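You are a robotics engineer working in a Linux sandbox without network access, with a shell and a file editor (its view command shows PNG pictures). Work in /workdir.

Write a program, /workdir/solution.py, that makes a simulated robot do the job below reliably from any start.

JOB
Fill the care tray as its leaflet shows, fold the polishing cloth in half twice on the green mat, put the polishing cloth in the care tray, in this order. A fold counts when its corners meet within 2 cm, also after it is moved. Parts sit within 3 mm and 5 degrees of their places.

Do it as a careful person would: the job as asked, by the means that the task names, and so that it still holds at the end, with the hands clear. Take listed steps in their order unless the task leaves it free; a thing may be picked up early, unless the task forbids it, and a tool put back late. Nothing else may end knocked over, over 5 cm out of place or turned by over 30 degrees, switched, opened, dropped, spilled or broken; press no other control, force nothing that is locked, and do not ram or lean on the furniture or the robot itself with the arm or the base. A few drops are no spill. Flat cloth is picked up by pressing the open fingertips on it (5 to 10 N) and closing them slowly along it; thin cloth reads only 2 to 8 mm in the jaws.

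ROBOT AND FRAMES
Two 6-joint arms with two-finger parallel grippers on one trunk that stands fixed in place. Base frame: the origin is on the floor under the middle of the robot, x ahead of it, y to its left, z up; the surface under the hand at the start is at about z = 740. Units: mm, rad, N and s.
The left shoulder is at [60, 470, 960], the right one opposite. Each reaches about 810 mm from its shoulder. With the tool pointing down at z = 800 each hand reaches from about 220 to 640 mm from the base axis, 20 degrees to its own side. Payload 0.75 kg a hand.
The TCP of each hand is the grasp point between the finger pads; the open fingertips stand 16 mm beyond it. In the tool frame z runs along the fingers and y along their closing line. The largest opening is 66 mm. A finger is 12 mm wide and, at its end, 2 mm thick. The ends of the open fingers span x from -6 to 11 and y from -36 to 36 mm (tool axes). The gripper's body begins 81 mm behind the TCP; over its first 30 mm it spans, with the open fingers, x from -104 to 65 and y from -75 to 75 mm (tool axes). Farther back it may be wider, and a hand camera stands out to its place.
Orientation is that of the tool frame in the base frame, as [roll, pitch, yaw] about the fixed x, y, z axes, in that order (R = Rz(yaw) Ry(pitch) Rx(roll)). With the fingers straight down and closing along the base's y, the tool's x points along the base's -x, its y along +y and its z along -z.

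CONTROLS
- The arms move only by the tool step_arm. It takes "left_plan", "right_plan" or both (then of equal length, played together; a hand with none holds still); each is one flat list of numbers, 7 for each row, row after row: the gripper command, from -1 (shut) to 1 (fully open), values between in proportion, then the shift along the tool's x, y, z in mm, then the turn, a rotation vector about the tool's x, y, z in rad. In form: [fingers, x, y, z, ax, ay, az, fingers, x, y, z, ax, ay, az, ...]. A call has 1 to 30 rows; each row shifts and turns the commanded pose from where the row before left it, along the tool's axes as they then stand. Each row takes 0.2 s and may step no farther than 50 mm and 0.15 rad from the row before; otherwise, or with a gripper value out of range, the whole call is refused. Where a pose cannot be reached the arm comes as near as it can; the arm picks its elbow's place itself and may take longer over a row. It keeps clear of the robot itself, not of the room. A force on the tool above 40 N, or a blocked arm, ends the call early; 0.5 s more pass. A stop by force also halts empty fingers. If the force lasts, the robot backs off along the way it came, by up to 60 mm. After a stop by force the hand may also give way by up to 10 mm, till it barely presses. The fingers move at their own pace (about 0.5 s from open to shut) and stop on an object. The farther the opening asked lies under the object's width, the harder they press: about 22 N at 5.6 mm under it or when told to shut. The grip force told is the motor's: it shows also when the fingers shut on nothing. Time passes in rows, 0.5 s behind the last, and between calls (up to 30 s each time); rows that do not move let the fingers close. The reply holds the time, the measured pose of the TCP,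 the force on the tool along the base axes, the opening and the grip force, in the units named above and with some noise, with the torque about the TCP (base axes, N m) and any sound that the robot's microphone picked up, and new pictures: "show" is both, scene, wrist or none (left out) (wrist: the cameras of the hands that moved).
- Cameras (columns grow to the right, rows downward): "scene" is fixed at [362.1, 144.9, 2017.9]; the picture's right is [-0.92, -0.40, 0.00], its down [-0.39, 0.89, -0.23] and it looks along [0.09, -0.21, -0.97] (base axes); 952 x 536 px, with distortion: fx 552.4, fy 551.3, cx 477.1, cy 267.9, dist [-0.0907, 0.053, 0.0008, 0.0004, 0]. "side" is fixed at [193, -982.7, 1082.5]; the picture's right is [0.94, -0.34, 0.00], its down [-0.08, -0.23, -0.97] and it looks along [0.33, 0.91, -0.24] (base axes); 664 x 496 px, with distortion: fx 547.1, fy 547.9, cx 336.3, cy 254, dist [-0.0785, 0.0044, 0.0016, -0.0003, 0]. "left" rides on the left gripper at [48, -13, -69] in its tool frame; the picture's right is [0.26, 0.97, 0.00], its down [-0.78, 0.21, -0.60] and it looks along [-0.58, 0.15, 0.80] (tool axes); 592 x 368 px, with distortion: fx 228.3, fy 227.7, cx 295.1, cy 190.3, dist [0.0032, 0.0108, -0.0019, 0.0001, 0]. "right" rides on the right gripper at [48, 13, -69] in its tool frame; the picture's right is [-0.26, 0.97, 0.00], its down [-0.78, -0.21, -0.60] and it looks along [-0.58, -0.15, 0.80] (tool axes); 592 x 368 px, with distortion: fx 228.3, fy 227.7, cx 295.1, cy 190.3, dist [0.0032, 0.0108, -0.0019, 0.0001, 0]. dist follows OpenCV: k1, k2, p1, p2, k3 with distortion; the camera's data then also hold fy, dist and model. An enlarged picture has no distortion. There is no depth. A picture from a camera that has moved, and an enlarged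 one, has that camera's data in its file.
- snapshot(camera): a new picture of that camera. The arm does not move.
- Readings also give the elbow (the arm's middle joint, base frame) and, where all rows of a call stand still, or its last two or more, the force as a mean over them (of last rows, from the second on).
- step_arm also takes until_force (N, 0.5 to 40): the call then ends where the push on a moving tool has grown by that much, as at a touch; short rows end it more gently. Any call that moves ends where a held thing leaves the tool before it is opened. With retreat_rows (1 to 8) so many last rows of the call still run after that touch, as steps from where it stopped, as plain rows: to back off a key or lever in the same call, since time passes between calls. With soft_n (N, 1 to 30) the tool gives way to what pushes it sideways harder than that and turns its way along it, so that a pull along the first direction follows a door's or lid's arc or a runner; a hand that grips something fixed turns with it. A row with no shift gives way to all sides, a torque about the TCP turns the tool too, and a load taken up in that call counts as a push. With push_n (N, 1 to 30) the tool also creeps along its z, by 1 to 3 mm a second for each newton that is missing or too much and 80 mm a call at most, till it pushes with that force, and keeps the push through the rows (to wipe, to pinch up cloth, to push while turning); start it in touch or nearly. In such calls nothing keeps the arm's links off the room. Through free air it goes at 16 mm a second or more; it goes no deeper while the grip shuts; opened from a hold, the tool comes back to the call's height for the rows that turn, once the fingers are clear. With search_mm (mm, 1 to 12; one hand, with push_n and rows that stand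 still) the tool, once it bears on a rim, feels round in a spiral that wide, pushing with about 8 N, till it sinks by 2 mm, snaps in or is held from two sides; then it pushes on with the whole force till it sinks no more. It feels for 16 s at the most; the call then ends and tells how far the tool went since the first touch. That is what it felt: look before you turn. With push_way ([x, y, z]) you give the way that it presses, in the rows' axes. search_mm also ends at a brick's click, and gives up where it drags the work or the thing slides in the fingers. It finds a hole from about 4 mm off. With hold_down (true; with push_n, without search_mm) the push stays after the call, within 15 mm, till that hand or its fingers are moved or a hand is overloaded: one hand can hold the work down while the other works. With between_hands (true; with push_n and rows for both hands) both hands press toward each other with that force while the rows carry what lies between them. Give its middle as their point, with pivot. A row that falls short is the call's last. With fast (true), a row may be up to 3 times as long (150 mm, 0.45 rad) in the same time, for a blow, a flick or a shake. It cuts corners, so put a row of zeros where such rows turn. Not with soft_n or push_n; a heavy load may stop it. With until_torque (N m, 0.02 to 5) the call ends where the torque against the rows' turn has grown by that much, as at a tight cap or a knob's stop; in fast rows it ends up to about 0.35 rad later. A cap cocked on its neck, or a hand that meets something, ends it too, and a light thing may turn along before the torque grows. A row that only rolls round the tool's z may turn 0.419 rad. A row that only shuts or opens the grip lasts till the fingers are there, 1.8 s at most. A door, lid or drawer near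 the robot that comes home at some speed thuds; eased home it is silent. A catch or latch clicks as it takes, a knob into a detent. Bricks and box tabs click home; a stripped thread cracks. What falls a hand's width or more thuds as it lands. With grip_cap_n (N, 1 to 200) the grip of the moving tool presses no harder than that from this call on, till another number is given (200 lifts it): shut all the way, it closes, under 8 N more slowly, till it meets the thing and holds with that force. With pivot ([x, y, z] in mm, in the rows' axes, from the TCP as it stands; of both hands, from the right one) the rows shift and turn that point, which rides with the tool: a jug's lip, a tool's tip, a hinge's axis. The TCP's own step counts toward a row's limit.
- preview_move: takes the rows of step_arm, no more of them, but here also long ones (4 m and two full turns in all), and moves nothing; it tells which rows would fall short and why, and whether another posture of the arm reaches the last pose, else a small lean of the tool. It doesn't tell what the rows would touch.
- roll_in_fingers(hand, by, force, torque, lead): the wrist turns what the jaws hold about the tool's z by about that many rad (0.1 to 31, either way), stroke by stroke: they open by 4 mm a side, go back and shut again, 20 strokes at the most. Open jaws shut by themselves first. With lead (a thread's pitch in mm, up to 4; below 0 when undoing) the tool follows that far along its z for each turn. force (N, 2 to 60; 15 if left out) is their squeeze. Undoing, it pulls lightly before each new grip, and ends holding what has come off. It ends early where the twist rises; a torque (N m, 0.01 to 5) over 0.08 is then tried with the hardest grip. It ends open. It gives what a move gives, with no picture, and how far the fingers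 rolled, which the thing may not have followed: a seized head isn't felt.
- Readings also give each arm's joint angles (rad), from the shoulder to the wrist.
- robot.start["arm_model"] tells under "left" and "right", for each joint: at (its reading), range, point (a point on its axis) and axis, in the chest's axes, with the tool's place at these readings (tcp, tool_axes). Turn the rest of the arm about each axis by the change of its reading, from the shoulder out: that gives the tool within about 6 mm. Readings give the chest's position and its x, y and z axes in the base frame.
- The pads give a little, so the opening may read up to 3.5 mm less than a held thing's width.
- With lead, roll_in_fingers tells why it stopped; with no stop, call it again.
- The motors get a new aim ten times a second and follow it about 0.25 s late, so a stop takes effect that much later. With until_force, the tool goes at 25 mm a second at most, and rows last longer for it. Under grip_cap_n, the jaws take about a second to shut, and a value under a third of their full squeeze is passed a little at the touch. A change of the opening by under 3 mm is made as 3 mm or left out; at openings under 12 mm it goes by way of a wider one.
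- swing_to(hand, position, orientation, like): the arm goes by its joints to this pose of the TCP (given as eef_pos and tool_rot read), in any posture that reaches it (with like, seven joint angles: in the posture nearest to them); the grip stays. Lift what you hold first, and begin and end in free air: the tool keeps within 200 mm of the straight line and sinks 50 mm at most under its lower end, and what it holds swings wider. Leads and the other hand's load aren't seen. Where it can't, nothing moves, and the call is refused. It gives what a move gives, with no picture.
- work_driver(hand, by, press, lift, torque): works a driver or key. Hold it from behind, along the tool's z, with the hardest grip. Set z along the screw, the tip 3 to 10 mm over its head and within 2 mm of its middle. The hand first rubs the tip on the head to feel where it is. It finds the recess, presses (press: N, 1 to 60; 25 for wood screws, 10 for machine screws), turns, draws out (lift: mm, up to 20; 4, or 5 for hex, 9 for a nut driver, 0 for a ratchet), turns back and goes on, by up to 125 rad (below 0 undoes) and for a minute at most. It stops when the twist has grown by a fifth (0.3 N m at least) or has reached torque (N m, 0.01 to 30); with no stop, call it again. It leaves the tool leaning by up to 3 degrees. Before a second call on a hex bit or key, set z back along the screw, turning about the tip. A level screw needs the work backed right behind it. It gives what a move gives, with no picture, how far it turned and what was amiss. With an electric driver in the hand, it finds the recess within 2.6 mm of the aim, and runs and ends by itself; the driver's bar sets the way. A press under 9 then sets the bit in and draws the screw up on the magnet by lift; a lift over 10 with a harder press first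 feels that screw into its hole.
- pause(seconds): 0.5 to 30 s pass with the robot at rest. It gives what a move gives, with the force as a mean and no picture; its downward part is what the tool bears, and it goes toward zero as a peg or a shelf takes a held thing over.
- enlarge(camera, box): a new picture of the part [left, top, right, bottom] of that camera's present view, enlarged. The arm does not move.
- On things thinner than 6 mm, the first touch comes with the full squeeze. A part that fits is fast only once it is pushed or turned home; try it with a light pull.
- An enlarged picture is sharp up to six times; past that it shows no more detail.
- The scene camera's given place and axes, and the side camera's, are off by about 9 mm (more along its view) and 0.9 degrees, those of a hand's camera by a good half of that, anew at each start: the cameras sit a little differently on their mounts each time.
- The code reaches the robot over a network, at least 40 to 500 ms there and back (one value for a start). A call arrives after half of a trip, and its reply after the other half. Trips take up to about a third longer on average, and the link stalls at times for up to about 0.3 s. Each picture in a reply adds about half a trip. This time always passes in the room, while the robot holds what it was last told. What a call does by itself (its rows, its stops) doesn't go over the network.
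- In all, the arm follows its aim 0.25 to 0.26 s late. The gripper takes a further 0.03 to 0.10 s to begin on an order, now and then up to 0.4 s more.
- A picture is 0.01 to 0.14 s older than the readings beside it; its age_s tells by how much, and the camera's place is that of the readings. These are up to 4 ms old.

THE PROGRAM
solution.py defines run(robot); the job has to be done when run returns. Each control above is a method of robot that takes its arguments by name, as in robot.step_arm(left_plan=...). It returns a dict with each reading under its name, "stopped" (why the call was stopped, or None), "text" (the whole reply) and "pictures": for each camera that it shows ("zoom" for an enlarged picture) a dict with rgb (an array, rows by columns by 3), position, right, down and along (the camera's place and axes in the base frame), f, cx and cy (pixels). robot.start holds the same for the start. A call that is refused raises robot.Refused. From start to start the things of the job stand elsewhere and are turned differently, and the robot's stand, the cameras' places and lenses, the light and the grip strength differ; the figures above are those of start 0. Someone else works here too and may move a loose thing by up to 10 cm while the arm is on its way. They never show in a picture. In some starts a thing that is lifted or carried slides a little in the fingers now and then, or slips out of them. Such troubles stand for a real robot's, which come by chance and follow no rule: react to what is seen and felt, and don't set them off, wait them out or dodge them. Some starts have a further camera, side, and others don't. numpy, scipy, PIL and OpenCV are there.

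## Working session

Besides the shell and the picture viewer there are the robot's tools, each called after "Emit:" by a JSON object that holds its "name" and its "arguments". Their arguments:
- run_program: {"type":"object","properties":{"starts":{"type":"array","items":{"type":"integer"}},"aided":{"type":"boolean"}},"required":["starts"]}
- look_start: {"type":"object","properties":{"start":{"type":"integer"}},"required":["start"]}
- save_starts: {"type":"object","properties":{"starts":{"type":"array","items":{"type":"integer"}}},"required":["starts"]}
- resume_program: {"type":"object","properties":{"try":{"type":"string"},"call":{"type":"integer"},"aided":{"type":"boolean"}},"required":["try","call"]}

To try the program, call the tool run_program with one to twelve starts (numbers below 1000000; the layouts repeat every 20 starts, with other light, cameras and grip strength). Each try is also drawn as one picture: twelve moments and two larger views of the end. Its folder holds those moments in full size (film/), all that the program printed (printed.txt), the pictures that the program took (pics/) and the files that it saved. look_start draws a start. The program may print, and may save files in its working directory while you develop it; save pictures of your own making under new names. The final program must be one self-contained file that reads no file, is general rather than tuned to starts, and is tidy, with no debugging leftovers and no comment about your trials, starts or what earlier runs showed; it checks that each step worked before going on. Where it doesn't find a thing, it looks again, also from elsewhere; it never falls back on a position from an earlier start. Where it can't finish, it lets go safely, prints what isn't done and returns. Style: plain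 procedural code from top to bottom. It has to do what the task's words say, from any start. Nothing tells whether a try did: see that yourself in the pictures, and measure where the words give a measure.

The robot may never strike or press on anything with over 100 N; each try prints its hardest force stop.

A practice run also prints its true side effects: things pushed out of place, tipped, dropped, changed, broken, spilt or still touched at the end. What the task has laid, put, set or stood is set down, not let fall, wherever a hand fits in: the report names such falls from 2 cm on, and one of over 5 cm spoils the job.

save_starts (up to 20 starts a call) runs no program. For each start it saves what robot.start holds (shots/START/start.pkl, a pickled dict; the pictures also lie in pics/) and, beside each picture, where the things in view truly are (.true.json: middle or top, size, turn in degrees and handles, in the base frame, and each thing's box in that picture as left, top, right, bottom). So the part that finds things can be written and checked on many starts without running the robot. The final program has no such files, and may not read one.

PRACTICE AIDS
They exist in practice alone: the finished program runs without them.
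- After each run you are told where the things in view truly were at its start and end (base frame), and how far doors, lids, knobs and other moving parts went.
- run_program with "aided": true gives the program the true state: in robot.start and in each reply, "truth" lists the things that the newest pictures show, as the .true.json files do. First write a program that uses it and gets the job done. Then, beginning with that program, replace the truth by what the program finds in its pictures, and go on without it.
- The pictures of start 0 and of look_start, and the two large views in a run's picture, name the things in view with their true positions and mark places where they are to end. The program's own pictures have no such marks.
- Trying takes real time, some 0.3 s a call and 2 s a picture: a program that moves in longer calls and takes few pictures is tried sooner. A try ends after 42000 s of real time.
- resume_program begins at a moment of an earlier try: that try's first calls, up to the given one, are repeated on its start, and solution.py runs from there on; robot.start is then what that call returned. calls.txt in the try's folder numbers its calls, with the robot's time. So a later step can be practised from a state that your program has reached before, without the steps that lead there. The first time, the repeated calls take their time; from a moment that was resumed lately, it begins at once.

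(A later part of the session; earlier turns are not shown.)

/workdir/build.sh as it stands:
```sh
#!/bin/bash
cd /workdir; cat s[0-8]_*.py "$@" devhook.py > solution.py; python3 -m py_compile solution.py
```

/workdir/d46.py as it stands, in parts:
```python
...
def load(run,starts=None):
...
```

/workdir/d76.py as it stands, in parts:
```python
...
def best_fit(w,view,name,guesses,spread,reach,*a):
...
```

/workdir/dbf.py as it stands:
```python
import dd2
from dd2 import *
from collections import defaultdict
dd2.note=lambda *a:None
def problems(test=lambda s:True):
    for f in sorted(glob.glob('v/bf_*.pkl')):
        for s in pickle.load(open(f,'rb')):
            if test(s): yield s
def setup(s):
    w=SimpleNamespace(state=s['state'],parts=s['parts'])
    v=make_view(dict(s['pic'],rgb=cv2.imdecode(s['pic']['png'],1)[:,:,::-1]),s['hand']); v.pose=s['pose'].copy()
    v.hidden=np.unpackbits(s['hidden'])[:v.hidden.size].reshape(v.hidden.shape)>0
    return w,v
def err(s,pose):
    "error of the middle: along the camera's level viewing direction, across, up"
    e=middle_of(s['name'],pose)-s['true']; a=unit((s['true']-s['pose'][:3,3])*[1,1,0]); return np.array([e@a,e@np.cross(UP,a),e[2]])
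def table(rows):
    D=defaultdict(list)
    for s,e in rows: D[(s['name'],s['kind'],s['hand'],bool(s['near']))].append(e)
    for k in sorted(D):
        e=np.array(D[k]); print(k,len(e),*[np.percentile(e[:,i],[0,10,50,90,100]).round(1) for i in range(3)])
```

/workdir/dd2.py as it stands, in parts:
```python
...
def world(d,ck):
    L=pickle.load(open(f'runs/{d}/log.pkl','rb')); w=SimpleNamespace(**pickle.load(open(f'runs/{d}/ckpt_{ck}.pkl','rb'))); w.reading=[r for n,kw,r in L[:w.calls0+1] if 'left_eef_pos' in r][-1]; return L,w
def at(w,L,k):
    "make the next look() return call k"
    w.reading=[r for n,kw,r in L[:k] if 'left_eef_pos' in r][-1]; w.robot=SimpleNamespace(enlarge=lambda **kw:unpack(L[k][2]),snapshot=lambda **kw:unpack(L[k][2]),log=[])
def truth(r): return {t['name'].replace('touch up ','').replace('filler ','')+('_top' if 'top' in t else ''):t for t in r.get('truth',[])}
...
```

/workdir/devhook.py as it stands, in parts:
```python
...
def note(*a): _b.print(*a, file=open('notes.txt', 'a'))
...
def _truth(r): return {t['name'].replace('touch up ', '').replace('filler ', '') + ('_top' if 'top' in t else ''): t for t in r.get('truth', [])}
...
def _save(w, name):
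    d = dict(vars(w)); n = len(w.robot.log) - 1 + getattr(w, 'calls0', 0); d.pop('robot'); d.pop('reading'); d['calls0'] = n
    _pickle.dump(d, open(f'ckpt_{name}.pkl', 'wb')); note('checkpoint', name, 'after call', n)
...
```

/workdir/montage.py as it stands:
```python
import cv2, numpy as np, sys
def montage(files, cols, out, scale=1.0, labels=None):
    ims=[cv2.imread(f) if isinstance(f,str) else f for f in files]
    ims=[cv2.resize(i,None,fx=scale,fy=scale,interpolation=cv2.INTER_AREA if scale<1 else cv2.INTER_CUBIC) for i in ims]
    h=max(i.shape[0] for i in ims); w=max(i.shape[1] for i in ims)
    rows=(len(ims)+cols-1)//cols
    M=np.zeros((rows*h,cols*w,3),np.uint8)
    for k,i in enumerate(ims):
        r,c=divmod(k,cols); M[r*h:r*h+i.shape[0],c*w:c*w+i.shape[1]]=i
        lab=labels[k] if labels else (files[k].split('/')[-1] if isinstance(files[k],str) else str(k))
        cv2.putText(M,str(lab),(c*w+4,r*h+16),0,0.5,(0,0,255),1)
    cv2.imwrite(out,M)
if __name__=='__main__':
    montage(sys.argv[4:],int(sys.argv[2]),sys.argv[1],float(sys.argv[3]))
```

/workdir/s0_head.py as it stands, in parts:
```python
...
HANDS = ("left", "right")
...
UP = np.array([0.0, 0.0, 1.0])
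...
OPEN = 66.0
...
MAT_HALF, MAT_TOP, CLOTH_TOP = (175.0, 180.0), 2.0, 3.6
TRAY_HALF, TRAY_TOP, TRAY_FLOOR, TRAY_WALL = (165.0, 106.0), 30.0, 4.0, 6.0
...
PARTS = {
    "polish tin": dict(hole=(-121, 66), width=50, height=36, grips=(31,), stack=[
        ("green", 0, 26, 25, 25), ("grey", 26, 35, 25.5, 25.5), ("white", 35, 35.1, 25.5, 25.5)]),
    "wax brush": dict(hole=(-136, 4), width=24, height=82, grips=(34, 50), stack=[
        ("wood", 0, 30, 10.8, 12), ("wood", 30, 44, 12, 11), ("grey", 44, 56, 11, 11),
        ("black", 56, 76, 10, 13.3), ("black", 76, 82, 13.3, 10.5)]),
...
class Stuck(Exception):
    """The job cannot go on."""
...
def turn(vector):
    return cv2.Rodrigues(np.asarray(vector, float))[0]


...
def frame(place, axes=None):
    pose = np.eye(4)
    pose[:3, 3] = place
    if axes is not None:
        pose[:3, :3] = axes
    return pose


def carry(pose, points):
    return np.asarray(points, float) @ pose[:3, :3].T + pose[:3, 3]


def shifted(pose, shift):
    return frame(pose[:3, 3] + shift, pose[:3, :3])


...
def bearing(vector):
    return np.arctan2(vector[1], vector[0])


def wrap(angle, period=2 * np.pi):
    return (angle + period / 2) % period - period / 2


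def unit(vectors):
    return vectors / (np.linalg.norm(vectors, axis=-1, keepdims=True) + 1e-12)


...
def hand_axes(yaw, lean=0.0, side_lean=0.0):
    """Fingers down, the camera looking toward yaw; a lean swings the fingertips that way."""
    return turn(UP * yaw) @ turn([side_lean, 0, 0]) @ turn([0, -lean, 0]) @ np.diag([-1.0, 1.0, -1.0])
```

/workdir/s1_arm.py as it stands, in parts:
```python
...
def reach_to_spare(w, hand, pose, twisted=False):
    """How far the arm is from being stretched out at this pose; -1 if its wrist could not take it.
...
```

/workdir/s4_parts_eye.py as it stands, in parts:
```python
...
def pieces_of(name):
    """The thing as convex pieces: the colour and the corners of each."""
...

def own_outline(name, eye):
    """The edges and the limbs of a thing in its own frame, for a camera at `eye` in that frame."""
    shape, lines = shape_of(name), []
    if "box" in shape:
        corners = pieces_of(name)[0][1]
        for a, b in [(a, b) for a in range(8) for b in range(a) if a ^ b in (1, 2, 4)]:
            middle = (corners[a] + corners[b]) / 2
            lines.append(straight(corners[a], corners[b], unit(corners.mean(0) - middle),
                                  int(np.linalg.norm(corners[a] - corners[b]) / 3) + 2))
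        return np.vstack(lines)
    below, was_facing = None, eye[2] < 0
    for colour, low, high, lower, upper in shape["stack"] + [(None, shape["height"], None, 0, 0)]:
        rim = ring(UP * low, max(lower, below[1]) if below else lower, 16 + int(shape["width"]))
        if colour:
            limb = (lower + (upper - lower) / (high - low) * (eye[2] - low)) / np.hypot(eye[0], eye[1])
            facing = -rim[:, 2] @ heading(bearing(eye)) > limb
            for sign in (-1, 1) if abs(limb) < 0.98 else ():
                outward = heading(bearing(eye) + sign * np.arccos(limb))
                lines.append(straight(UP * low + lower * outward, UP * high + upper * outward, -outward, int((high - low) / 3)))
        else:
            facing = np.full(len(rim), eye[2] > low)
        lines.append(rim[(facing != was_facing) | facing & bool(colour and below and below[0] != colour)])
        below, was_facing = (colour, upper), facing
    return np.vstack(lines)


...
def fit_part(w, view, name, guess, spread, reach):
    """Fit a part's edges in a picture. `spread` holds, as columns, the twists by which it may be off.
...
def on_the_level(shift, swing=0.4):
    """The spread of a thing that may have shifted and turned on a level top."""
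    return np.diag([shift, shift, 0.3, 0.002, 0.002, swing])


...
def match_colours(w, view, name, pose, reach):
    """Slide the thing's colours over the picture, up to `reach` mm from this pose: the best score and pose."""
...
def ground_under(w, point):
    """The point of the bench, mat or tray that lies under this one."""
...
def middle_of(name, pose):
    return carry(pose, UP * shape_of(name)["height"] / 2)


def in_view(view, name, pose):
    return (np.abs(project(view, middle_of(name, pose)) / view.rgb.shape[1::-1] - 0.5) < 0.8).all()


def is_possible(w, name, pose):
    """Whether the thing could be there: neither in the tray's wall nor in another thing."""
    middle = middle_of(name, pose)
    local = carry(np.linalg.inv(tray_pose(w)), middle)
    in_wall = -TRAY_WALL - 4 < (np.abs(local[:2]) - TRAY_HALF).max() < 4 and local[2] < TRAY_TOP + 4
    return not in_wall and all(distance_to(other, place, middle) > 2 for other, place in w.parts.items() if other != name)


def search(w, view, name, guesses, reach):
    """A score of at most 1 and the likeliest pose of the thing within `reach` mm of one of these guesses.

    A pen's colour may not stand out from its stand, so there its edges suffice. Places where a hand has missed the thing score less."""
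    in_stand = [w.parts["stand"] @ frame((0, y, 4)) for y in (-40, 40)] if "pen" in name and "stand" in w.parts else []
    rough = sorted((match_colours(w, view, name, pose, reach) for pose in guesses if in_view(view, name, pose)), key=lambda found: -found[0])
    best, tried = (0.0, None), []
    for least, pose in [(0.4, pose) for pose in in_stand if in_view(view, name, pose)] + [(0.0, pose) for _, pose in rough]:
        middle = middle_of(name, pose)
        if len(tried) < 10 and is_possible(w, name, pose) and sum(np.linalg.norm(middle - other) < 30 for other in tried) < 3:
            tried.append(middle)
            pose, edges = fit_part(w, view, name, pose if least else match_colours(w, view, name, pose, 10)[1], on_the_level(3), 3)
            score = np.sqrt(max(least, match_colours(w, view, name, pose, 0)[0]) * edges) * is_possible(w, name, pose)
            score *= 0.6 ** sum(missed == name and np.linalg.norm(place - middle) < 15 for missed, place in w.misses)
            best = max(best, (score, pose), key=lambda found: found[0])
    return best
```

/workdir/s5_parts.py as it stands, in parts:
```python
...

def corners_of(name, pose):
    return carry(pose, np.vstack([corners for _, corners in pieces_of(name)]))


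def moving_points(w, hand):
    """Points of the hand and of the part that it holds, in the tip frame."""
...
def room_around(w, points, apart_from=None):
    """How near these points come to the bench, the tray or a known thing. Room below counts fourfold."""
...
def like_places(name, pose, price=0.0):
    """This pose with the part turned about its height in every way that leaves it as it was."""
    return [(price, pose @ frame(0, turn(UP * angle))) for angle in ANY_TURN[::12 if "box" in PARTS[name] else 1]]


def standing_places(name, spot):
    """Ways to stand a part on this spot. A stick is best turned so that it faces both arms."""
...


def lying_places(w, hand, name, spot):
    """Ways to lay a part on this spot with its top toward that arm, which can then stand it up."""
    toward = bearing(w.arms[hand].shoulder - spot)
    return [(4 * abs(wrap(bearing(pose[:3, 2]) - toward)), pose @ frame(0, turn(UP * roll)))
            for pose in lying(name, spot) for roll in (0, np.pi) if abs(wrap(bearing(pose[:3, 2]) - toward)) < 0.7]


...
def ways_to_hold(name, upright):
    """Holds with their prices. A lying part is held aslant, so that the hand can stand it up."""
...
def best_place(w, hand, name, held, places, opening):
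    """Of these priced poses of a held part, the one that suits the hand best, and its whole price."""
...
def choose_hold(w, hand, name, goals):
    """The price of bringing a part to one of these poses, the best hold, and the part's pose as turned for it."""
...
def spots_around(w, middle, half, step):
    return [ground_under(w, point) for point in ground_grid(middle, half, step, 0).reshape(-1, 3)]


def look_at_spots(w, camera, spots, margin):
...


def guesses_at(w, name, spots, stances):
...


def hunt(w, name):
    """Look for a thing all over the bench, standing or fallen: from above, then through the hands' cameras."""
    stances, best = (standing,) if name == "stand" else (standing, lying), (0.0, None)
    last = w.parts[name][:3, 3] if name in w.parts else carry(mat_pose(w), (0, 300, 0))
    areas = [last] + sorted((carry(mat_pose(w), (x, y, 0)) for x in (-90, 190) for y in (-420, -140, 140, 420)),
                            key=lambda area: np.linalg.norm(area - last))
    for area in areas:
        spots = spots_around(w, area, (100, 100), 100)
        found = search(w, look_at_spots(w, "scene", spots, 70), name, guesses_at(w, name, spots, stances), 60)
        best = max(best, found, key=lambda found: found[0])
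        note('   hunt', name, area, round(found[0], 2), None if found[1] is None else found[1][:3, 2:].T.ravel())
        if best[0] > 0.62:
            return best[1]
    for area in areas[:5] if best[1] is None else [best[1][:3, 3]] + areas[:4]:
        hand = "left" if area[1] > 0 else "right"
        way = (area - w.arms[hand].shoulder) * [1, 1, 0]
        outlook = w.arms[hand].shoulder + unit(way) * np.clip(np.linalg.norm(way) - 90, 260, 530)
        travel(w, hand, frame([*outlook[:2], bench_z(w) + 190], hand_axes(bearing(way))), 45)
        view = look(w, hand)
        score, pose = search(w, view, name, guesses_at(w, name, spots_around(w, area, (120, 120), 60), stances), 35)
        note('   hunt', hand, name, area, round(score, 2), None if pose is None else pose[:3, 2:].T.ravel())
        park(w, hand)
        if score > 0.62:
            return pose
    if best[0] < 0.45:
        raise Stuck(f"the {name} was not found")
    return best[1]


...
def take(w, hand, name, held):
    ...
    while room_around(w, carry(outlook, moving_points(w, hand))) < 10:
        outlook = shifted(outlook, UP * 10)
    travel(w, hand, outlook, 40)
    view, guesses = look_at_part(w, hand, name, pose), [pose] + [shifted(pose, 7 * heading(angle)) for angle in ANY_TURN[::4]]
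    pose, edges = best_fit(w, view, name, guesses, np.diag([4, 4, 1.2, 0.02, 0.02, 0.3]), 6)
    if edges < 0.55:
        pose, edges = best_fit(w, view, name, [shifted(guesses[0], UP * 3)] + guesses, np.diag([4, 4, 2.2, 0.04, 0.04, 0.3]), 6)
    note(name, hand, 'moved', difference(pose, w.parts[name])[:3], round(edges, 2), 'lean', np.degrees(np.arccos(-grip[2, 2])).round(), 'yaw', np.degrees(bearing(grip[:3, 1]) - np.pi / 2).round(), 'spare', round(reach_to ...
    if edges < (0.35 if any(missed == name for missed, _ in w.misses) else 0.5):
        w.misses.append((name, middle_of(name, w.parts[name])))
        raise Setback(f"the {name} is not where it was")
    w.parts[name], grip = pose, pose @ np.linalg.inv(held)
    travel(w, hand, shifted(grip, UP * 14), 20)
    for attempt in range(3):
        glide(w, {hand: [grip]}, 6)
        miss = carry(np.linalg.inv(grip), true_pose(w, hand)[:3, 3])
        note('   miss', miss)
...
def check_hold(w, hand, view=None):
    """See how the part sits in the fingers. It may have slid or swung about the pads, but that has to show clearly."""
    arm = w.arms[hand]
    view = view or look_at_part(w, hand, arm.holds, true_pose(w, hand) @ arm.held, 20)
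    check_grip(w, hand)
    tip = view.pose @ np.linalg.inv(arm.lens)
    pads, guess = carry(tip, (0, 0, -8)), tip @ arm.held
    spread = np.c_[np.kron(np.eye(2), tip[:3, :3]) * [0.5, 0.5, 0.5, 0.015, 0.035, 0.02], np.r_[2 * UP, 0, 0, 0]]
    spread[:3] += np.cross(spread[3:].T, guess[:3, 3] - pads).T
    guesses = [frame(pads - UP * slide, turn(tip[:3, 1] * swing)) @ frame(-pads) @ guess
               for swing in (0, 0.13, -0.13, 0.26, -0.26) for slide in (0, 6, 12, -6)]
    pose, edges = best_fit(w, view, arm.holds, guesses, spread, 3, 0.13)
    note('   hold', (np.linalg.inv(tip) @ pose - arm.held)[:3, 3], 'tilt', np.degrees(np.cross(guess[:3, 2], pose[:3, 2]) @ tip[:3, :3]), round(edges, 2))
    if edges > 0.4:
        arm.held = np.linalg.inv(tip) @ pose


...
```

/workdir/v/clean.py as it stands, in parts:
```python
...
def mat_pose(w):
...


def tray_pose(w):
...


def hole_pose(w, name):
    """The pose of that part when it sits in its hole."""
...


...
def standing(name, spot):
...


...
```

View /workdir/v/a.png

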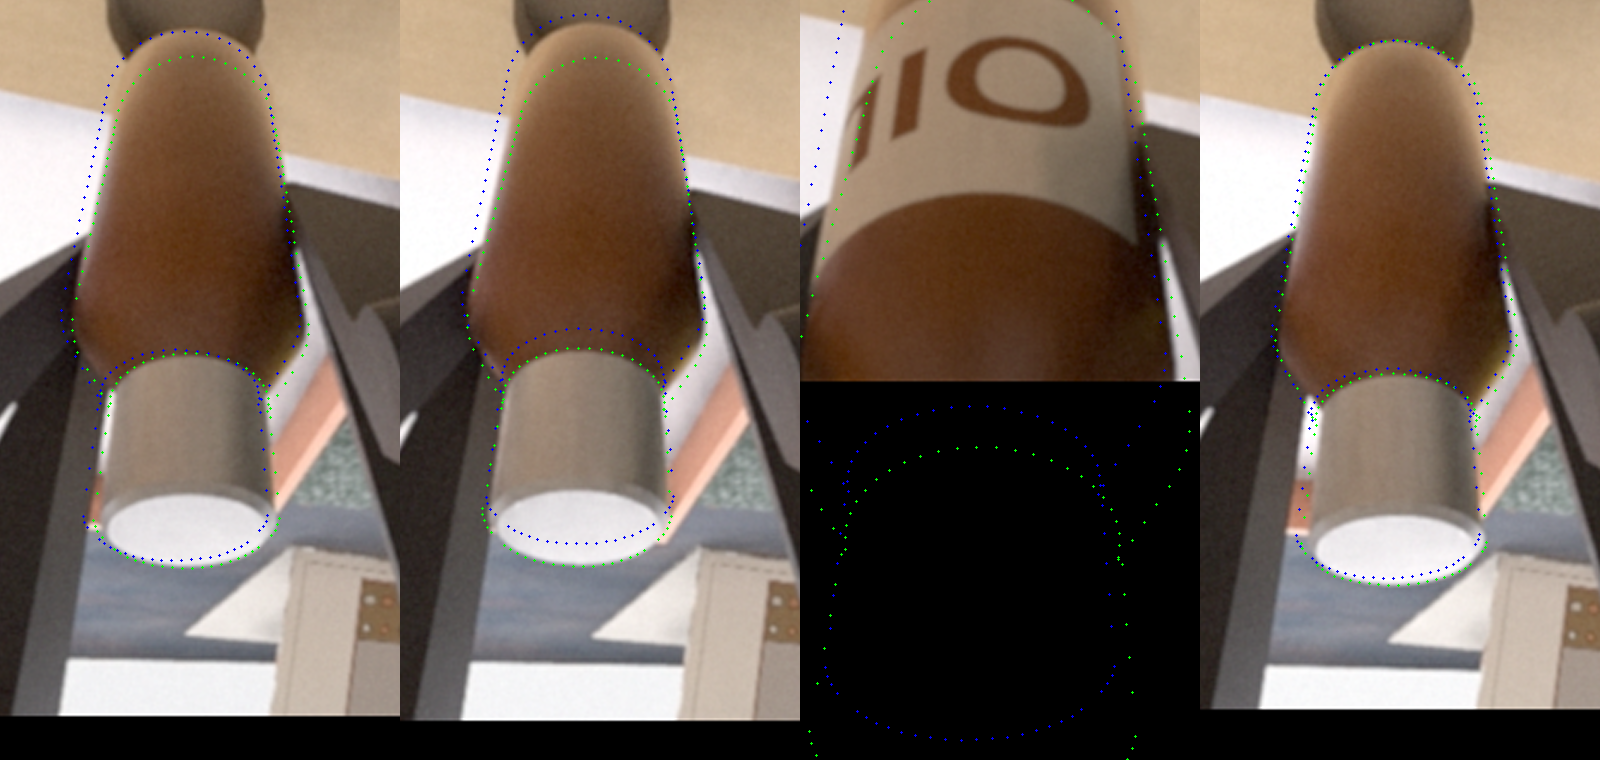

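```bash
cd /workdir && cat > d81.py <<'E'
from dbf import *
P=list(problems(lambda s:s['kind'] in('take','check_hold')))
first=[s for a,s in zip(P,P[1:]) if a['kind']=='take' and s['kind']=='check_hold' and s['near']]
ids={id(s) for s in first}
retry=[s for s in P if s['kind']=='check_hold' and s['near'] and id(s) not in ids and s['t']['foot_top_z'][0]>765]
P=first+retry
def loose(s,k):
    sp=s['spread'].copy(); sp[:,0]*=k; return sp
from multiprocessing import Pool
V=((3,3),(3,5),(1,5))
def one(i):
    s=P[i]; w,v=setup(s); a=unit((s['true']-s['pose'][:3,3])*[1,1,0]); R=[s['res']]
    for k,r in V: R.append(best_fit(w,v,s['name'],s['guesses'],loose(s,k),r,*s['a']))
    return s['name'],s['run'],s['k'],s['t']['tilt'],[round(float(np.degrees(np.arccos(x[2,2]))),1) for x,_ in R],[round(float(err(s,x)[0]),1) for x,_ in R],[round(float(err(s,x)[2]),1) for x,_ in R],[round(float((x-R[0][0])[:3,3]@a),1) for x,_ in R[1:]],[round(float(e),2) for _,e in R],i<len(first)
with Pool(2) as p: T=p.map(one,range(len(P)))
for f in (True,False):
  for n in PARTS:
    t=[x for x in T if x[0]==n and x[-1]==f]
    if not t: continue
    print(n,len(t),'tilt err',np.sqrt(np.mean([(np.array(x[4])-x[3])**2 for x in t],0)),'mid',np.sqrt(np.mean([(np.array(x[5])-0.8)**2 for x in t],0)),'z',np.sqrt(np.mean([np.array(x[6])**2 for x in t],0)),'edges',np.mean([x[8] for x in t],0))
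    for x in t:
        if max(np.abs(x[7]))>2.0 or '464' in x[1] and n=='oil bottle': print('    ',*x[1:-1])
E
OMP_NUM_THREADS=1 python3 d81.py
```

```text
polish tin 37 tilt err [1.98 0.5  0.47 0.49] mid [1.28 1.03 0.99 1.12] z [0.78 0.55 0.44 0.56] edges [0.85 0.84 0.84 0.84]
     096_start405 72 1 [12.7, 0.5, 0.3, 0.4] [4.8, 2.3, 2.2, 2.0] [-3.3, 0.2, 0.3, 0.4] [-6.2, -6.4, -6.5] [0.66, 0.67, 0.66, 0.66]
wax brush 38 tilt err [0.46 0.54 0.54 0.46] mid [1.12 1.15 1.15 1.11] z [1.01 1.28 1.36 1.03] edges [0.89 0.91 0.91 0.9 ]
oil bottle 39 tilt err [1.59 1.02 1.35 1.45] mid [1.37 1.4  1.34 1.35] z [1.77 1.51 1.87 1.77] edges [0.83 0.83 0.85 0.83]
     096_start405 131 1 [8.8, 1.2, 8.3, 8.8] [2.2, 1.4, 2.7, 2.2] [7.6, -1.8, 7.3, 7.6] [-6.8, 0.1, -0.0] [0.67, 0.6, 0.7, 0.67]
     098_start413 145 0 [1.6, 1.6, 0.3, 1.6] [3.0, 2.6, 0.9, 3.0] [-0.5, -0.4, 0.0, -0.5] [-0.4, -3.4, -0.0] [0.78, 0.77, 0.82, 0.78]
     098_start416 131 1 [0.9, 1.1, 1.1, 0.9] [2.4, 0.4, 0.4, 2.4] [-0.1, 0.4, 0.4, -0.1] [-3.0, -3.0, 0.0] [0.79, 0.95, 0.95, 0.8]
     104_start462 130 1 [0.8, 0.1, 0.1, 0.8] [1.7, 0.1, 0.1, 1.7] [0.8, 1.3, 1.3, 0.8] [-2.3, -2.3, 0.0] [0.78, 0.88, 0.88, 0.78]
     104_start464 160 0 [3.3, 3.3, 1.0, 2.0] [2.9, 2.7, 0.2, 2.5] [0.6, 0.7, 0.9, 0.4] [-0.3, -5.4, -1.4] [0.76, 0.74, 0.67, 0.71]
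     104_start464 206 1 [4.5, 4.6, 2.7, 2.4] [4.9, 4.6, 3.5, 4.6] [1.8, 2.0, 1.9, 1.3] [-0.3, -2.8, -1.8] [0.62, 0.63, 0.67, 0.6]
     104_start464 252 0 [0.3, 0.0, 0.0, 0.2] [0.4, -0.2, -0.2, 0.4] [0.9, 1.3, 1.3, 0.9] [-0.4, -0.4, -0.0] [0.8, 0.8, 0.8, 0.78]
beech pen 34 tilt err [0.67 0.74 0.84 0.76] mid [1.05 1.06 1.07 1.03] z [1.05 1.13 1.35 1.38] edges [0.92 0.92 0.92 0.92]
white pen 34 tilt err [0.77 0.84 0.84 0.77] mid [1.04 1.02 1.1  1.03] z [0.95 1.08 1.02 1.  ] edges [0.94 0.94 0.94 0.94]
beech stick 34 tilt err [0.93 0.96 0.98 0.85] mid [0.8  0.95 0.77 0.86] z [2.08 2.54 3.74 3.53] edges [0.84 0.84 0.84 0.84]
     096_start400 224 2 [0.9, 2.5, 3.3, 2.9] [2.2, 3.3, 3.1, 2.6] [-1.6, -4.8, -5.3, -4.0] [1.9, 2.3, 1.5] [0.72, 0.73, 0.73, 0.76]
     096_start405 352 2 [0.5, 2.8, 0.6, 3.7] [2.5, 3.8, 1.8, 3.2] [-1.9, -7.5, -0.4, -7.1] [2.6, -0.7, 2.4] [0.78, 0.87, 0.73, 0.85]
white stick 34 tilt err [0.86 1.   1.04 0.9 ] mid [0.66 0.76 0.87 0.67] z [1.35 1.67 2.11 1.67] edges [0.79 0.78 0.79 0.8 ]
     096_start401 266 1 [0.8, 2.9, 0.9, 0.7] [0.7, 1.9, 0.9, 1.0] [-1.4, -1.4, -1.6, -4.0] [3.0, 0.2, 1.1] [0.73, 0.71, 0.73, 0.72]
     096_start402 259 1 [2.0, 2.5, 4.4, 1.5] [0.2, 1.8, 2.5, 0.8] [1.6, -5.0, -8.1, -2.5] [3.7, 5.4, 2.1] [0.68, 0.67, 0.71, 0.75]
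polish tin 2 tilt err [1.1  1.06 1.06 1.1 ] mid [0.65 0.47 0.47 0.65] z [0.07 0.3  0.3  0.14] edges [0.71 0.72 0.72 0.71]
wax brush 1 tilt err [0.7 0.6 0.6 0.7] mid [0.4 0.7 0.7 0.4] z [0.1 0.  0.  0.1] edges [0.93 0.93 0.93 0.91]
oil bottle 19 tilt err [8.08 8.17 7.3  7.57] mid [2.98 3.2  3.38 3.03] z [4.35 3.54 4.85 4.6 ] edges [0.74 0.74 0.74 0.73]
     096_start405 143 13 [3.1, 0.2, 0.2, 0.7] [3.5, 3.6, 3.6, 3.0] [8.1, 3.7, 3.7, 6.2] [2.3, 2.3, 1.2] [0.7, 0.71, 0.71, 0.67]
     096_start405 161 14 [0.2, 1.4, 10.7, 17.3] [2.1, 2.7, 4.6, 4.2] [7.1, 4.1, 14.3, -10.2] [1.6, -5.5, -10.4] [0.69, 0.68, 0.7, 0.69]
     104_start464 165 7 [3.4, 3.4, 3.4, 3.4] [4.8, 5.2, 5.2, 4.8] [0.6, 0.4, 0.4, 0.7] [0.4, 0.4, 0.1] [0.77, 0.78, 0.8, 0.79]
     104_start464 170 5 [1.8, 1.7, 1.7, 1.8] [3.7, 4.1, 4.1, 3.7] [-0.5, -0.6, -0.6, -0.5] [0.5, 0.5, 0.0] [0.8, 0.79, 0.79, 0.8]
     104_start464 175 5 [1.4, 1.5, 1.5, 1.5] [4.5, 4.7, 4.7, 4.4] [0.2, 0.1, 0.1, 0.2] [0.1, 0.1, -0.2] [0.76, 0.76, 0.76, 0.75]
     104_start464 180 3 [0.5, 0.4, 0.4, 0.5] [4.1, 4.3, 4.3, 4.1] [-0.4, -0.4, -0.4, -0.4] [0.2, 0.2, 0.0] [0.76, 0.79, 0.79, 0.76]
     104_start464 185 4 [0.8, 0.6, 0.6, 0.8] [4.1, 4.4, 4.4, 4.1] [-0.5, -0.5, -0.5, -0.5] [0.6, 0.6, 0.0] [0.74, 0.76, 0.76, 0.73]
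     104_start464 211 5 [0.7, 0.8, 0.8, 0.7] [4.6, 4.3, 4.3, 4.5] [0.3, 0.4, 0.4, 0.3] [-0.4, -0.4, -0.1] [0.73, 0.72, 0.73, 0.73]
     104_start464 216 7 [3.9, 3.8, 3.8, 3.9] [4.7, 4.9, 5.0, 4.7] [0.2, 0.1, 0.1, 0.2] [0.2, 0.3, -0.0] [0.72, 0.72, 0.69, 0.7]
     104_start464 221 5 [1.7, 1.7, 1.7, 1.7] [4.4, 4.6, 4.6, 4.4] [-0.2, -0.4, -0.4, -0.2] [0.2, 0.2, 0.0] [0.77, 0.78, 0.78, 0.77]
     104_start464 226 4 [1.2, 1.1, 1.1, 1.2] [4.8, 5.2, 5.2, 4.8] [-0.3, -0.5, -0.5, -0.3] [0.5, 0.5, 0.0] [0.77, 0.77, 0.77, 0.76]
     104_start464 231 3 [0.6, 0.6, 0.6, 0.6] [4.5, 4.5, 4.5, 4.4] [-0.3, -0.4, -0.4, -0.3] [0.1, 0.1, -0.0] [0.66, 0.65, 0.65, 0.66]
beech pen 6 tilt err [0.5  0.47 1.04 1.01] mid [1.62 1.76 1.71 1.61] z [0.99 1.13 1.52 1.54] edges [0.9  0.89 0.89 0.89]
white pen 5 tilt err [0.99 1.04 1.04 0.99] mid [0.87 0.9  0.9  0.87] z [0.76 0.76 0.76 0.7 ] edges [0.94 0.95 0.95 0.95]
beech stick 9 tilt err [1.29 1.16 1.14 1.22] mid [1.18 1.38 1.37 1.14] z [7.99 8.09 8.09 4.15] edges [0.84 0.84 0.85 0.85]
white stick 16 tilt err [2.09 2.09 2.14 2.12] mid [1.65 1.9  1.87 1.6 ] z [2.82 2.96 2.86 2.54] edges [0.81 0.81 0.82 0.82]
```

```bash
cd /workdir && mkdir -p bak104 && cp s[0-8]_*.py bak104/ && python3 - <<'E'
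import re
p='s4_parts_eye.py'; s=open(p).read()
old=s[s.index('def search(w'):]
new='''def grounded(w, name, pose):
    """This pose, raised or lowered onto what lies under it."""
    return shifted(pose, UP * (ground_under(w, middle_of(name, pose))[2] - corners_of(name, pose)[:, 2].min()))


def likelihood(w, name, pose):
    """How much a sighting there counts: less far from the work, and less each time that a hand has missed the thing there."""
    middle = middle_of(name, pose)
    x, y, _ = carry(np.linalg.inv(mat_pose(w)), middle)
    return is_possible(w, name, pose) * 0.62 ** (times_missed(w, name, pose) + (x > 260 or not -430 < y < 520))


def times_missed(w, name, pose):
    return sum(missed == name and np.linalg.norm(place - middle_of(name, pose)) < 15 for missed, place in w.misses)


def search(w, view, name, guesses, reach):
    """A score of at most 1 and the likeliest pose of the thing within `reach` mm of one of these guesses.

    A pen's colour may not stand out from its stand, so there its edges suffice."""
    in_stand = [w.parts["stand"] @ frame((0, y, 4)) for y in (-40, 40)] if "pen" in name and "stand" in w.parts else []
    rough = sorted(((*match_colours(w, view, name, pose, reach), pose) for pose in guesses if in_view(view, name, pose)),
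                   key=lambda found: -found[0])
    starts = [(0.4, pose, pose) for pose in in_stand if in_view(view, name, pose)] + [(0.0, pose, guess) for _, pose, guess in rough]
    best, tried = (0.0, None), []
    for least, pose, guess in starts:
        middle = middle_of(name, pose)
        if len(tried) < 10 and is_possible(w, name, pose) and sum(np.linalg.norm(middle - other) < 30 for other in tried) < 3:
            tried.append(middle)
            if not least:
                slid = np.linalg.norm((pose - guess)[:3, 3]) > 12
                pose = match_colours(w, view, name, grounded(w, name, pose) if slid else pose, 10)[1]
            fit, edges = fit_part(w, view, name, pose, on_the_level(3), 3)
            if edges < 0.6:
                fit, edges = max((fit, edges), fit_part(w, view, name, pose, on_the_level(4), 6), key=lambda found: found[1])
            score = np.sqrt(max(least, match_colours(w, view, name, fit, 0)[0]) * edges) * likelihood(w, name, fit)
            best = max(best, (score, fit), key=lambda found: found[0])
    return best

'''
s=s.replace(old,new)
s=s.replace('''def own_outline(name, eye):''','''def corners_of(name, pose):
    return carry(pose, np.vstack([corners for _, corners in pieces_of(name)]))


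def own_outline(name, eye):''')
s=s.replace('''    middle = middle_of(name, pose)
    x, y, _ = carry(np.linalg.inv(mat_pose(w)), middle)
''','''    x, y, _ = carry(np.linalg.inv(mat_pose(w)), middle_of(name, pose))
''')
open(p,'w').write(s)
p='s5_parts.py'; s=open(p).read()
s=s.replace('''def corners_of(name, pose):
    return carry(pose, np.vstack([corners for _, corners in pieces_of(name)]))


''','')
s=s.replace('''    """Ways to lay a part on this spot with its top toward that arm, which can then stand it up."""
    toward = bearing(w.arms[hand].shoulder - spot)
    return [(4 * abs(wrap(bearing(pose[:3, 2]) - toward)), pose @ frame(0, turn(UP * roll)))
            for pose in lying(name, spot) for roll in (0, np.pi) if abs(wrap(bearing(pose[:3, 2]) - toward)) < 0.7]
''','''    """Ways to lay a part on this spot, best with its top toward that arm, which can then stand it up."""
    angles = [(abs(wrap(bearing(pose[:3, 2]) - bearing(w.arms[hand].shoulder - spot))), pose) for pose in lying(name, spot)]
    return [(4 * angle + 40 * (angle > 0.7), pose @ frame(0, turn(UP * roll))) for angle, pose in angles for roll in (0, np.pi)]
''')
s=s.replace('''    if best[0] < 0.45:
        raise Stuck(f"the {name} was not found")''','''    if best[0] < 0.3:
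        raise Stuck(f"the {name} was not found")''')
s=s.replace('''    if edges < (0.35 if any(missed == name for missed, _ in w.misses) else 0.5):''','''    if edges < (0.35 if times_missed(w, name, w.parts[name]) else 0.5):''')
s=s.replace('''    spread = np.c_[np.kron(np.eye(2), tip[:3, :3]) * [0.5, 0.5, 0.5, 0.015, 0.035, 0.02], np.r_[2 * UP, 0, 0, 0]]''','''    rolled = 1.5 if PARTS[arm.holds]["width"] > 30 else 0.5
    spread = np.c_[np.kron(np.eye(2), tip[:3, :3]) * [rolled, 0.5, 0.5, 0.015, 0.035, 0.02], np.r_[2 * UP, 0, 0, 0]]''')
s=s.replace('''best_fit(w, view, arm.holds, guesses, spread, 3, 0.13)''','''best_fit(w, view, arm.holds, guesses, spread, 2 + 2 * rolled, 0.13)''')
s=s.replace('''It may have slid or swung about the pads, but that has to show clearly."""''','''It may have slid, rolled or swung about the pads, but that has to show clearly."""''')
open(p,'w').write(s)
E
cat > d82.py <<'E'
# first sighting of all parts in the recorded runs, with the present sources
import dd2
from dd2 import *
from multiprocessing import Pool
def one(d):
    d=d.split('/')[-1]
    try: L,w=world(d,'step1')
    except Exception as e: return d,None
    k=next(k for k in range(w.calls0+2,w.calls0+9) if L[k][0]=='enlarge' and k>w.calls0+1); 
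    T={}
    for j in range(k+1): T.update(truth(L[j][2]))
    out={}; zone=spots_around(w,carry(mat_pose(w),(40,330,0)),(220,165),110)
    at(w,L,k); view=look_at_spots(w,'scene',zone,50)
    for name in ['stand']+list(reversed(PARTS)):
        sc,p=search(w,view,name,guesses_at(w,name,[] if 'pen' in name else zone,(standing,)),70)
        e=0 if name=='stand' or p is None else np.linalg.norm(middle_of(name,p)-carry(mat_pose(w),np.array(T[name]['centre'])-[*T['green mat_top']['top'][:2],740]))
        out[name]=(round(float(sc),2),round(float(e)))
        if sc>0.36: w.parts[name]=p
    return d,out
with Pool(2) as p: R=p.map(one,sorted(glob.glob('runs/09[678]_*')+glob.glob('runs/104_*')))
for n in ['stand']+list(PARTS):
    r=sorted((o[n],d) for d,o in R if o); print(n,' '.join(f'{s}' + (f'({e}mm {d})' if e>9 or s<0.5 else '') for (s,e),d in r))
E
time OMP_NUM_THREADS=1 python3 d82.py
```

```text
stand 0.0(0mm 098_start425) 0.6 0.65 0.66 0.66 0.68 0.69 0.69 0.7 0.7 0.7 0.72 0.72 0.72 0.72 0.73 0.73 0.73 0.73 0.73 0.73 0.74 0.74 0.74 0.74 0.74 0.75 0.75 0.75 0.76 0.76 0.76 0.77 0.77 0.78 0.79 0.8 0.82
polish tin 0.0(0mm 098_start425) 0.57 0.6 0.61 0.64 0.65 0.69 0.69 0.69 0.7 0.71 0.71 0.72 0.72 0.72 0.72 0.73 0.74 0.74 0.75 0.75 0.76 0.76 0.76 0.78 0.78 0.78 0.79 0.8 0.8 0.81 0.81 0.81 0.82 0.82 0.83 0.84 0.92
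wax brush 0.0(0mm 098_start425) 0.63 0.67 0.71 0.71 0.72 0.73 0.73 0.73 0.73 0.74 0.74 0.74 0.74 0.74 0.74 0.75 0.75 0.75 0.76 0.76 0.76 0.76 0.76 0.76 0.77 0.78 0.78 0.78 0.78 0.79 0.79 0.81 0.81 0.82 0.82 0.82 0.84
oil bottle 0.0(0mm 098_start425) 0.62 0.64 0.64 0.64 0.65 0.68 0.69 0.7 0.7 0.7 0.71 0.71 0.72 0.72 0.72 0.73 0.74 0.74 0.74 0.74 0.76 0.78 0.79 0.79 0.79 0.8 0.8 0.8 0.8 0.8 0.8 0.81 0.82 0.82 0.83 0.88 0.88
beech pen 0.0(0mm 098_start425) 0.48(1mm 098_start421) 0.5 0.51 0.52 0.52 0.54 0.54 0.54 0.56 0.57 0.58 0.58 0.58 0.59 0.61 0.61 0.62 0.62 0.64 0.65 0.65 0.66 0.67 0.67 0.68 0.68 0.69 0.69 0.69 0.7 0.7 0.72 0.75 0.76 0.76 0.77 0.79
white pen 0.0(0mm 098_start425) 0.68 0.72 0.74 0.74 0.75 0.75 0.76 0.78 0.78 0.79 0.79 0.8 0.8 0.8 0.81 0.82 0.82 0.82 0.83 0.83 0.83 0.84 0.84 0.84 0.84 0.84 0.85 0.85 0.85 0.85 0.85 0.86 0.86 0.86 0.88 0.89 0.89
beech stick 0.0(0mm 098_start425) 0.48(1mm 104_start464) 0.62 0.66 0.67 0.7 0.72 0.75 0.76 0.77 0.77 0.79 0.8 0.8 0.8 0.8 0.8 0.81 0.81 0.82 0.82 0.83 0.83 0.84 0.84 0.84 0.84 0.84 0.85 0.85 0.85 0.85 0.86 0.86 0.88 0.88 0.91 0.92
white stick 0.0(0mm 098_start425) 0.75 0.76 0.76 0.77 0.78 0.78 0.78 0.78 0.78 0.79 0.79 0.8 0.81 0.81 0.82 0.82 0.83 0.83 0.83 0.83 0.84 0.85 0.86 0.86 0.87 0.87 0.87 0.87 0.87 0.88 0.88 0.89 0.89 0.9 0.91 0.92 0.95
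real	1m10.864s
user	2m9.191s
sys	0m3.278s
```

```bash
cd /workdir && cat > d83.py <<'E'
# planner coverage for fallen parts
import dd2
from dd2 import *
from multiprocessing import Pool
dd2.note=lambda *a:None
RUNS=['104_start461','104_start462','104_start463','104_start464','104_start468','104_start473','098_start420','098_start425','096_start400']
def case(seed):
    rng=np.random.default_rng(seed); d=RUNS[seed%len(RUNS)]; i=int(rng.integers(7)); name=list(PARTS)[i]
    w=SimpleNamespace(**pickle.load(open(f'runs/{d}/ckpt_step{max(i+1,2)}.pkl','rb')))
    if i==0: w.seated=[]; w.parts[name]=frame(carry(mat_pose(w),(-100,300,0)))
    spot=carry(mat_pose(w),(-100,-w.state[1]*0.9,3.6)); a,b=(w.parts[name][:3,3],spot) if rng.random()<0.5 else (spot,hole_pose(w,name)[:3,3])
    for _ in range(200):
        p=a+(b-a)*rng.random()+np.r_[rng.normal(0,30,2),0]; g=ground_under(w,p); c=lying(name,g)+(standing(name,g)*6 if name=='polish tin' else [])
        pose=c[rng.integers(len(c))]; pts=corners_of(name,pose); pts=np.vstack([pts,(pts+middle_of(name,pose))/2,middle_of(name,pose)])
        if room_around(w,pts+UP*0.5,name)>0 and carry(np.linalg.inv(mat_pose(w)),g)[0]>-195: break
    w.parts[name]=pose; return d,w,name,spot
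def one(seed):
    d,w,name,spot=case(seed); pose=w.parts[name]; how=None
    for laying in (False,True):
        goals={h:lying_places(w,h,name,spot) if laying else standing_places(name,spot) for h in HANDS}
        pr=min(choose_hold(w,h,name,goals[h])[0] for h in HANDS)
        if np.isfinite(pr): how=('lay' if pr<40 else 'move') if laying else 'stand'; break
    m=middle_of(name,pose); t=carry(np.linalg.inv(tray_pose(w)),m)
    zone='tray' if (np.abs(t[:2])<TRAY_HALF).all() else 'mat' if (np.abs(carry(np.linalg.inv(mat_pose(w)),m)[:2])<MAT_HALF).all() else 'bench'
    return seed,d,name,zone,how,m.round(),t[:2].round(),pose[:3,2].round(1)
if __name__=='__main__':
  with Pool(2) as p: R=p.map(one,range(int(sys.argv[1])))
  from collections import Counter
  print(sorted(Counter((r[3],str(r[4])) for r in R).items()))
  for r in R:
    if r[4] is None: print(*r)
E
time OMP_NUM_THREADS=1 python3 d83.py 300
```

```text
[(('bench', 'None'), 4), (('bench', 'lay'), 2), (('bench', 'move'), 1), (('bench', 'stand'), 14), (('mat', 'None'), 4), (('mat', 'lay'), 28), (('mat', 'move'), 5), (('mat', 'stand'), 230), (('tray', 'None'), 6), (('tray', 'lay'), 2), (('tray', 'stand'), 4)]
7 098_start425 white stick tray None [ 306. -307.  771.] [-118.   10.] [-0. -1.  0.]
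9 104_start461 oil bottle mat None [494.  97. 760.] [ 23. 468.] [-0.5  0.9  0. ]
33 098_start420 white stick tray None [ 393. -504.  770.] [-120.  -82.] [-0.7  0.7  0. ]
35 096_start400 polish tin mat None [442.  45. 768.] [-76. 468.] [ 0.9 -0.5  0. ]
52 098_start425 white stick tray None [ 308. -379.  771.] [-117.  -62.] [1.  0.3 0. ]
91 104_start462 beech stick tray None [ 407. -267.  769.] [-63.  51.] [ 0.9 -0.5  0. ]
112 104_start468 wax brush mat None [391. -88. 755.] [-84. 132.] [ 1. -0.  0.]
113 104_start473 oil bottle bench None [588. 184. 756.] [ 66. 505.] [-1.  -0.3  0. ]
122 104_start473 white stick bench None [575. 186. 752.] [ 52. 507.] [0.7 0.7 0. ]
144 104_start461 oil bottle bench None [573. 121. 756.] [102. 492.] [-0.3  1.   0. ]
149 104_start473 oil bottle mat None [664. 126. 760.] [143. 447.] [-1.  -0.3  0. ]
183 104_start464 white stick tray None [ 323. -358.  773.] [-144.  -38.] [-0.5  0.9  0. ]
203 104_start473 oil bottle bench None [720. 136. 756.] [198. 457.] [0. 1. 0.]
252 104_start461 beech stick tray None [ 376. -343.  774.] [-96.  29.] [-0.7 -0.7  0. ]
real	0m58.963s
user	1m47.393s
sys	0m3.242s
```

```bash
cd /workdir && cat > d84.py <<'E'
from d83 import *
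for seed in (7,9,33,35,52,91,112,113,122,144,149,183,203,252):
    d,w,name,spot=case(seed); print(seed,name,end=': ')
    for hand in HANDS:
        for opening in (16,8):
            n=[]
            for price,held in ways_to_hold(name,False):
                t,_=best_place(w,hand,name,held,like_places(name,w.parts[name]),opening)
                if np.isfinite(t): g=np.linalg.inv(held); n.append(int(np.degrees(np.arccos(-g[2,2])).round()))
            print(hand,opening,sorted(set(n)),end='; ')
        print('spare',round(max(reach_to_spare(w,hand,frame(middle_of(name,w.parts[name]),hand_axes(bearing(middle_of(name,w.parts[name])-w.arms[hand].shoulder),l))) for l in (0,))),end=' | ')
    print()
E
python3 d84.py
```

```text
7 white stick: left 16 []; left 8 []; spare -1 | right 16 []; right 8 []; spare 309 | 
9 oil bottle: left 16 []; left 8 []; spare 33 | right 16 []; right 8 []; spare -1 | 
33 white stick: left 16 []; left 8 []; spare -1 | right 16 []; right 8 []; spare 270 | 
35 polish tin: left 16 []; left 8 [90, 120]; spare 34 | right 16 []; right 8 []; spare -1 | 
52 white stick: left 16 []; left 8 []; spare -1 | right 16 []; right 8 []; spare 340 | 
91 beech stick: left 16 []; left 8 []; spare -1 | right 16 []; right 8 []; spare 203 | 
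112 wax brush: left 16 []; left 8 []; spare -1 | right 16 []; right 8 []; spare 101 | 
113 oil bottle: left 16 []; left 8 []; spare 6 | right 16 []; right 8 []; spare -1 | 
122 white stick: left 16 []; left 8 []; spare 19 | right 16 []; right 8 []; spare -1 | 
144 oil bottle: left 16 []; left 8 []; spare -1 | right 16 []; right 8 []; spare -1 | 
149 oil bottle: left 16 []; left 8 []; spare -1 | right 16 []; right 8 []; spare -1 | 
183 white stick: left 16 []; left 8 []; spare -1 | right 16 []; right 8 []; spare 318 | 
203 oil bottle: left 16 []; left 8 []; spare -1 | right 16 []; right 8 []; spare -1 | 
252 beech stick: left 16 []; left 8 []; spare -1 | right 16 []; right 8 []; spare 264 | 
```

```bash
cd /workdir && cat > d85.py <<'E'
import pickle,glob,re,numpy as np
for d in sorted(glob.glob('runs/0[89]*')+glob.glob('runs/10*')):
    try: t=open(d+'/notes.txt').read()
    except: continue
    m=re.findall(r'SETBACK the (polish tin|wax brush|oil bottle|\w+ pen|\w+ stick) slipped out of the (\w+) hand (\d+)',t)
    if not m: continue
    try: L=pickle.load(open(d+'/log.pkl','rb'))
    except Exception as e: print(d,'no log'); continue
    for name,hand,k in m:
        k=int(k)-1; g=max(j for j in range(k) if L[j][0]=='step_arm' and L[j][2][hand+'_finger_force']>10 and next(L[i][2] for i in range(j-1,0,-1) if 'left_eef_pos' in L[i][2])[hand+'_finger_force']<10)
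        r=L[k][2]; print(d,name,hand,'calls after grip',k-g,'t',round(r['time_s']-L[g][2]['time_s'],1),'rows',len(L[k][1].get(hand+'_plan',[]))//7,(r['stopped'] or '')[:18],'moved',(np.array(r[hand+'_eef_pos'])-L[g][2][hand+'_eef_pos']).round())
E
python3 d85.py
```

```text
runs/082_start171 polish tin left calls after grip 1 t 3.1 rows 21 stopped in row 10  moved [  21. -154.   83.]
runs/082_start172 polish tin right calls after grip 4 t 9.1 rows 14 stopped in row 10  moved [ -30. -255.   15.]
runs/089_start190 polish tin left calls after grip 1 t 1.9 rows 20 stopped in row 5 ( moved [ 3. -8. 83.]
runs/089_start190 oil bottle left calls after grip 1 t 2.7 rows 25 stopped in row 6 ( moved [ -2. -13. 126.]
runs/089_start190 oil bottle left calls after grip 1 t 2.7 rows 25 stopped in row 6 ( moved [ -2. -10. 126.]
runs/089_start190 white stick left calls after grip 1 t 4.0 rows 19 stopped in row 13  moved [  33. -308.   28.]
runs/096_start405 oil bottle right calls after grip 1 t 2.3 rows 15 stopped in row 6 ( moved [ 13. -62.  59.]
runs/096_start405 oil bottle right calls after grip 1 t 3.2 rows 15 stopped in row 10  moved [  27. -189.   61.]
runs/097_start407 polish tin left calls after grip 1 t 1.7 rows 19 stopped in row 5 ( moved [  6. -14.  81.]
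runs/098_start413 polish tin right calls after grip 1 t 2.5 rows 13 stopped in row 5 ( moved [ -7. -65.  49.]
runs/104_start463 polish tin right calls after grip 1 t 2.4 rows 12 stopped in row 5 ( moved [ -4. -51.  51.]
runs/104_start465 oil bottle left calls after grip 1 t 2.1 rows 17 stopped in row 7 ( moved [   8. -144.   24.]
runs/104_start465 oil bottle left calls after grip 1 t 2.5 rows 26 stopped in row 7 ( moved [ -5. -22.  64.]
```

```bash
cd /workdir && cat > r2.py <<'E'

# parts only, with drops made on purpose to test the recovery
_begin, _persist, _play, _take = begin, persist, play, take
def begin(robot):
    w = _begin(robot); m = _truth(robot.start).get('green mat_top'); w.true_mat = m['top'] if m else None; w.step_no = 0
    w.rng = np.random.default_rng(int(abs(robot.start['right_eef_pos'][0]) * 1000 + abs(robot.start['left_eef_pos'][2]) * 10)); w.fresh = None; w.dropped = []
    return w
def persist(w, step, *arguments, **kw):
    if step in (change_cloth, square_cloth): return
    _persist(w, step, *arguments, **kw); w.step_no += 1; _save(w, f'step{w.step_no}')
def take(w, hand, name, held):
    _take(w, hand, name, held); w.fresh = hand
def play(w, tracks, gaps=None, **options):
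    hand, w.fresh = getattr(w, 'fresh', None), None
    if hand in tracks and w.arms[hand].holds and len(tracks[hand]) > 9 and len(w.dropped) < 6 and w.dropped.count(w.arms[hand].holds) < 2 and w.rng.random() < 0.36:
        n = int(w.rng.integers(4, min(13, len(tracks[hand]) - 4))); w.dropped.append(w.arms[hand].holds)
        note('DROP', w.arms[hand].holds, hand, 'row', n, (tracks[hand][n + 1] @ w.arms[hand].held)[:3, 3].round(), len(w.robot.log))
        track = tracks[hand][:n + 3]
        return _play(w, {hand: track + track[-1:] * 4}, {hand: [0] * (n - 1) + [min(OPEN, w.arms[hand].load + 9)] * 4 + [0] * 4})
    return _play(w, tracks, gaps, **options)
E
./build.sh r2.py
```

```text
(no output)
```

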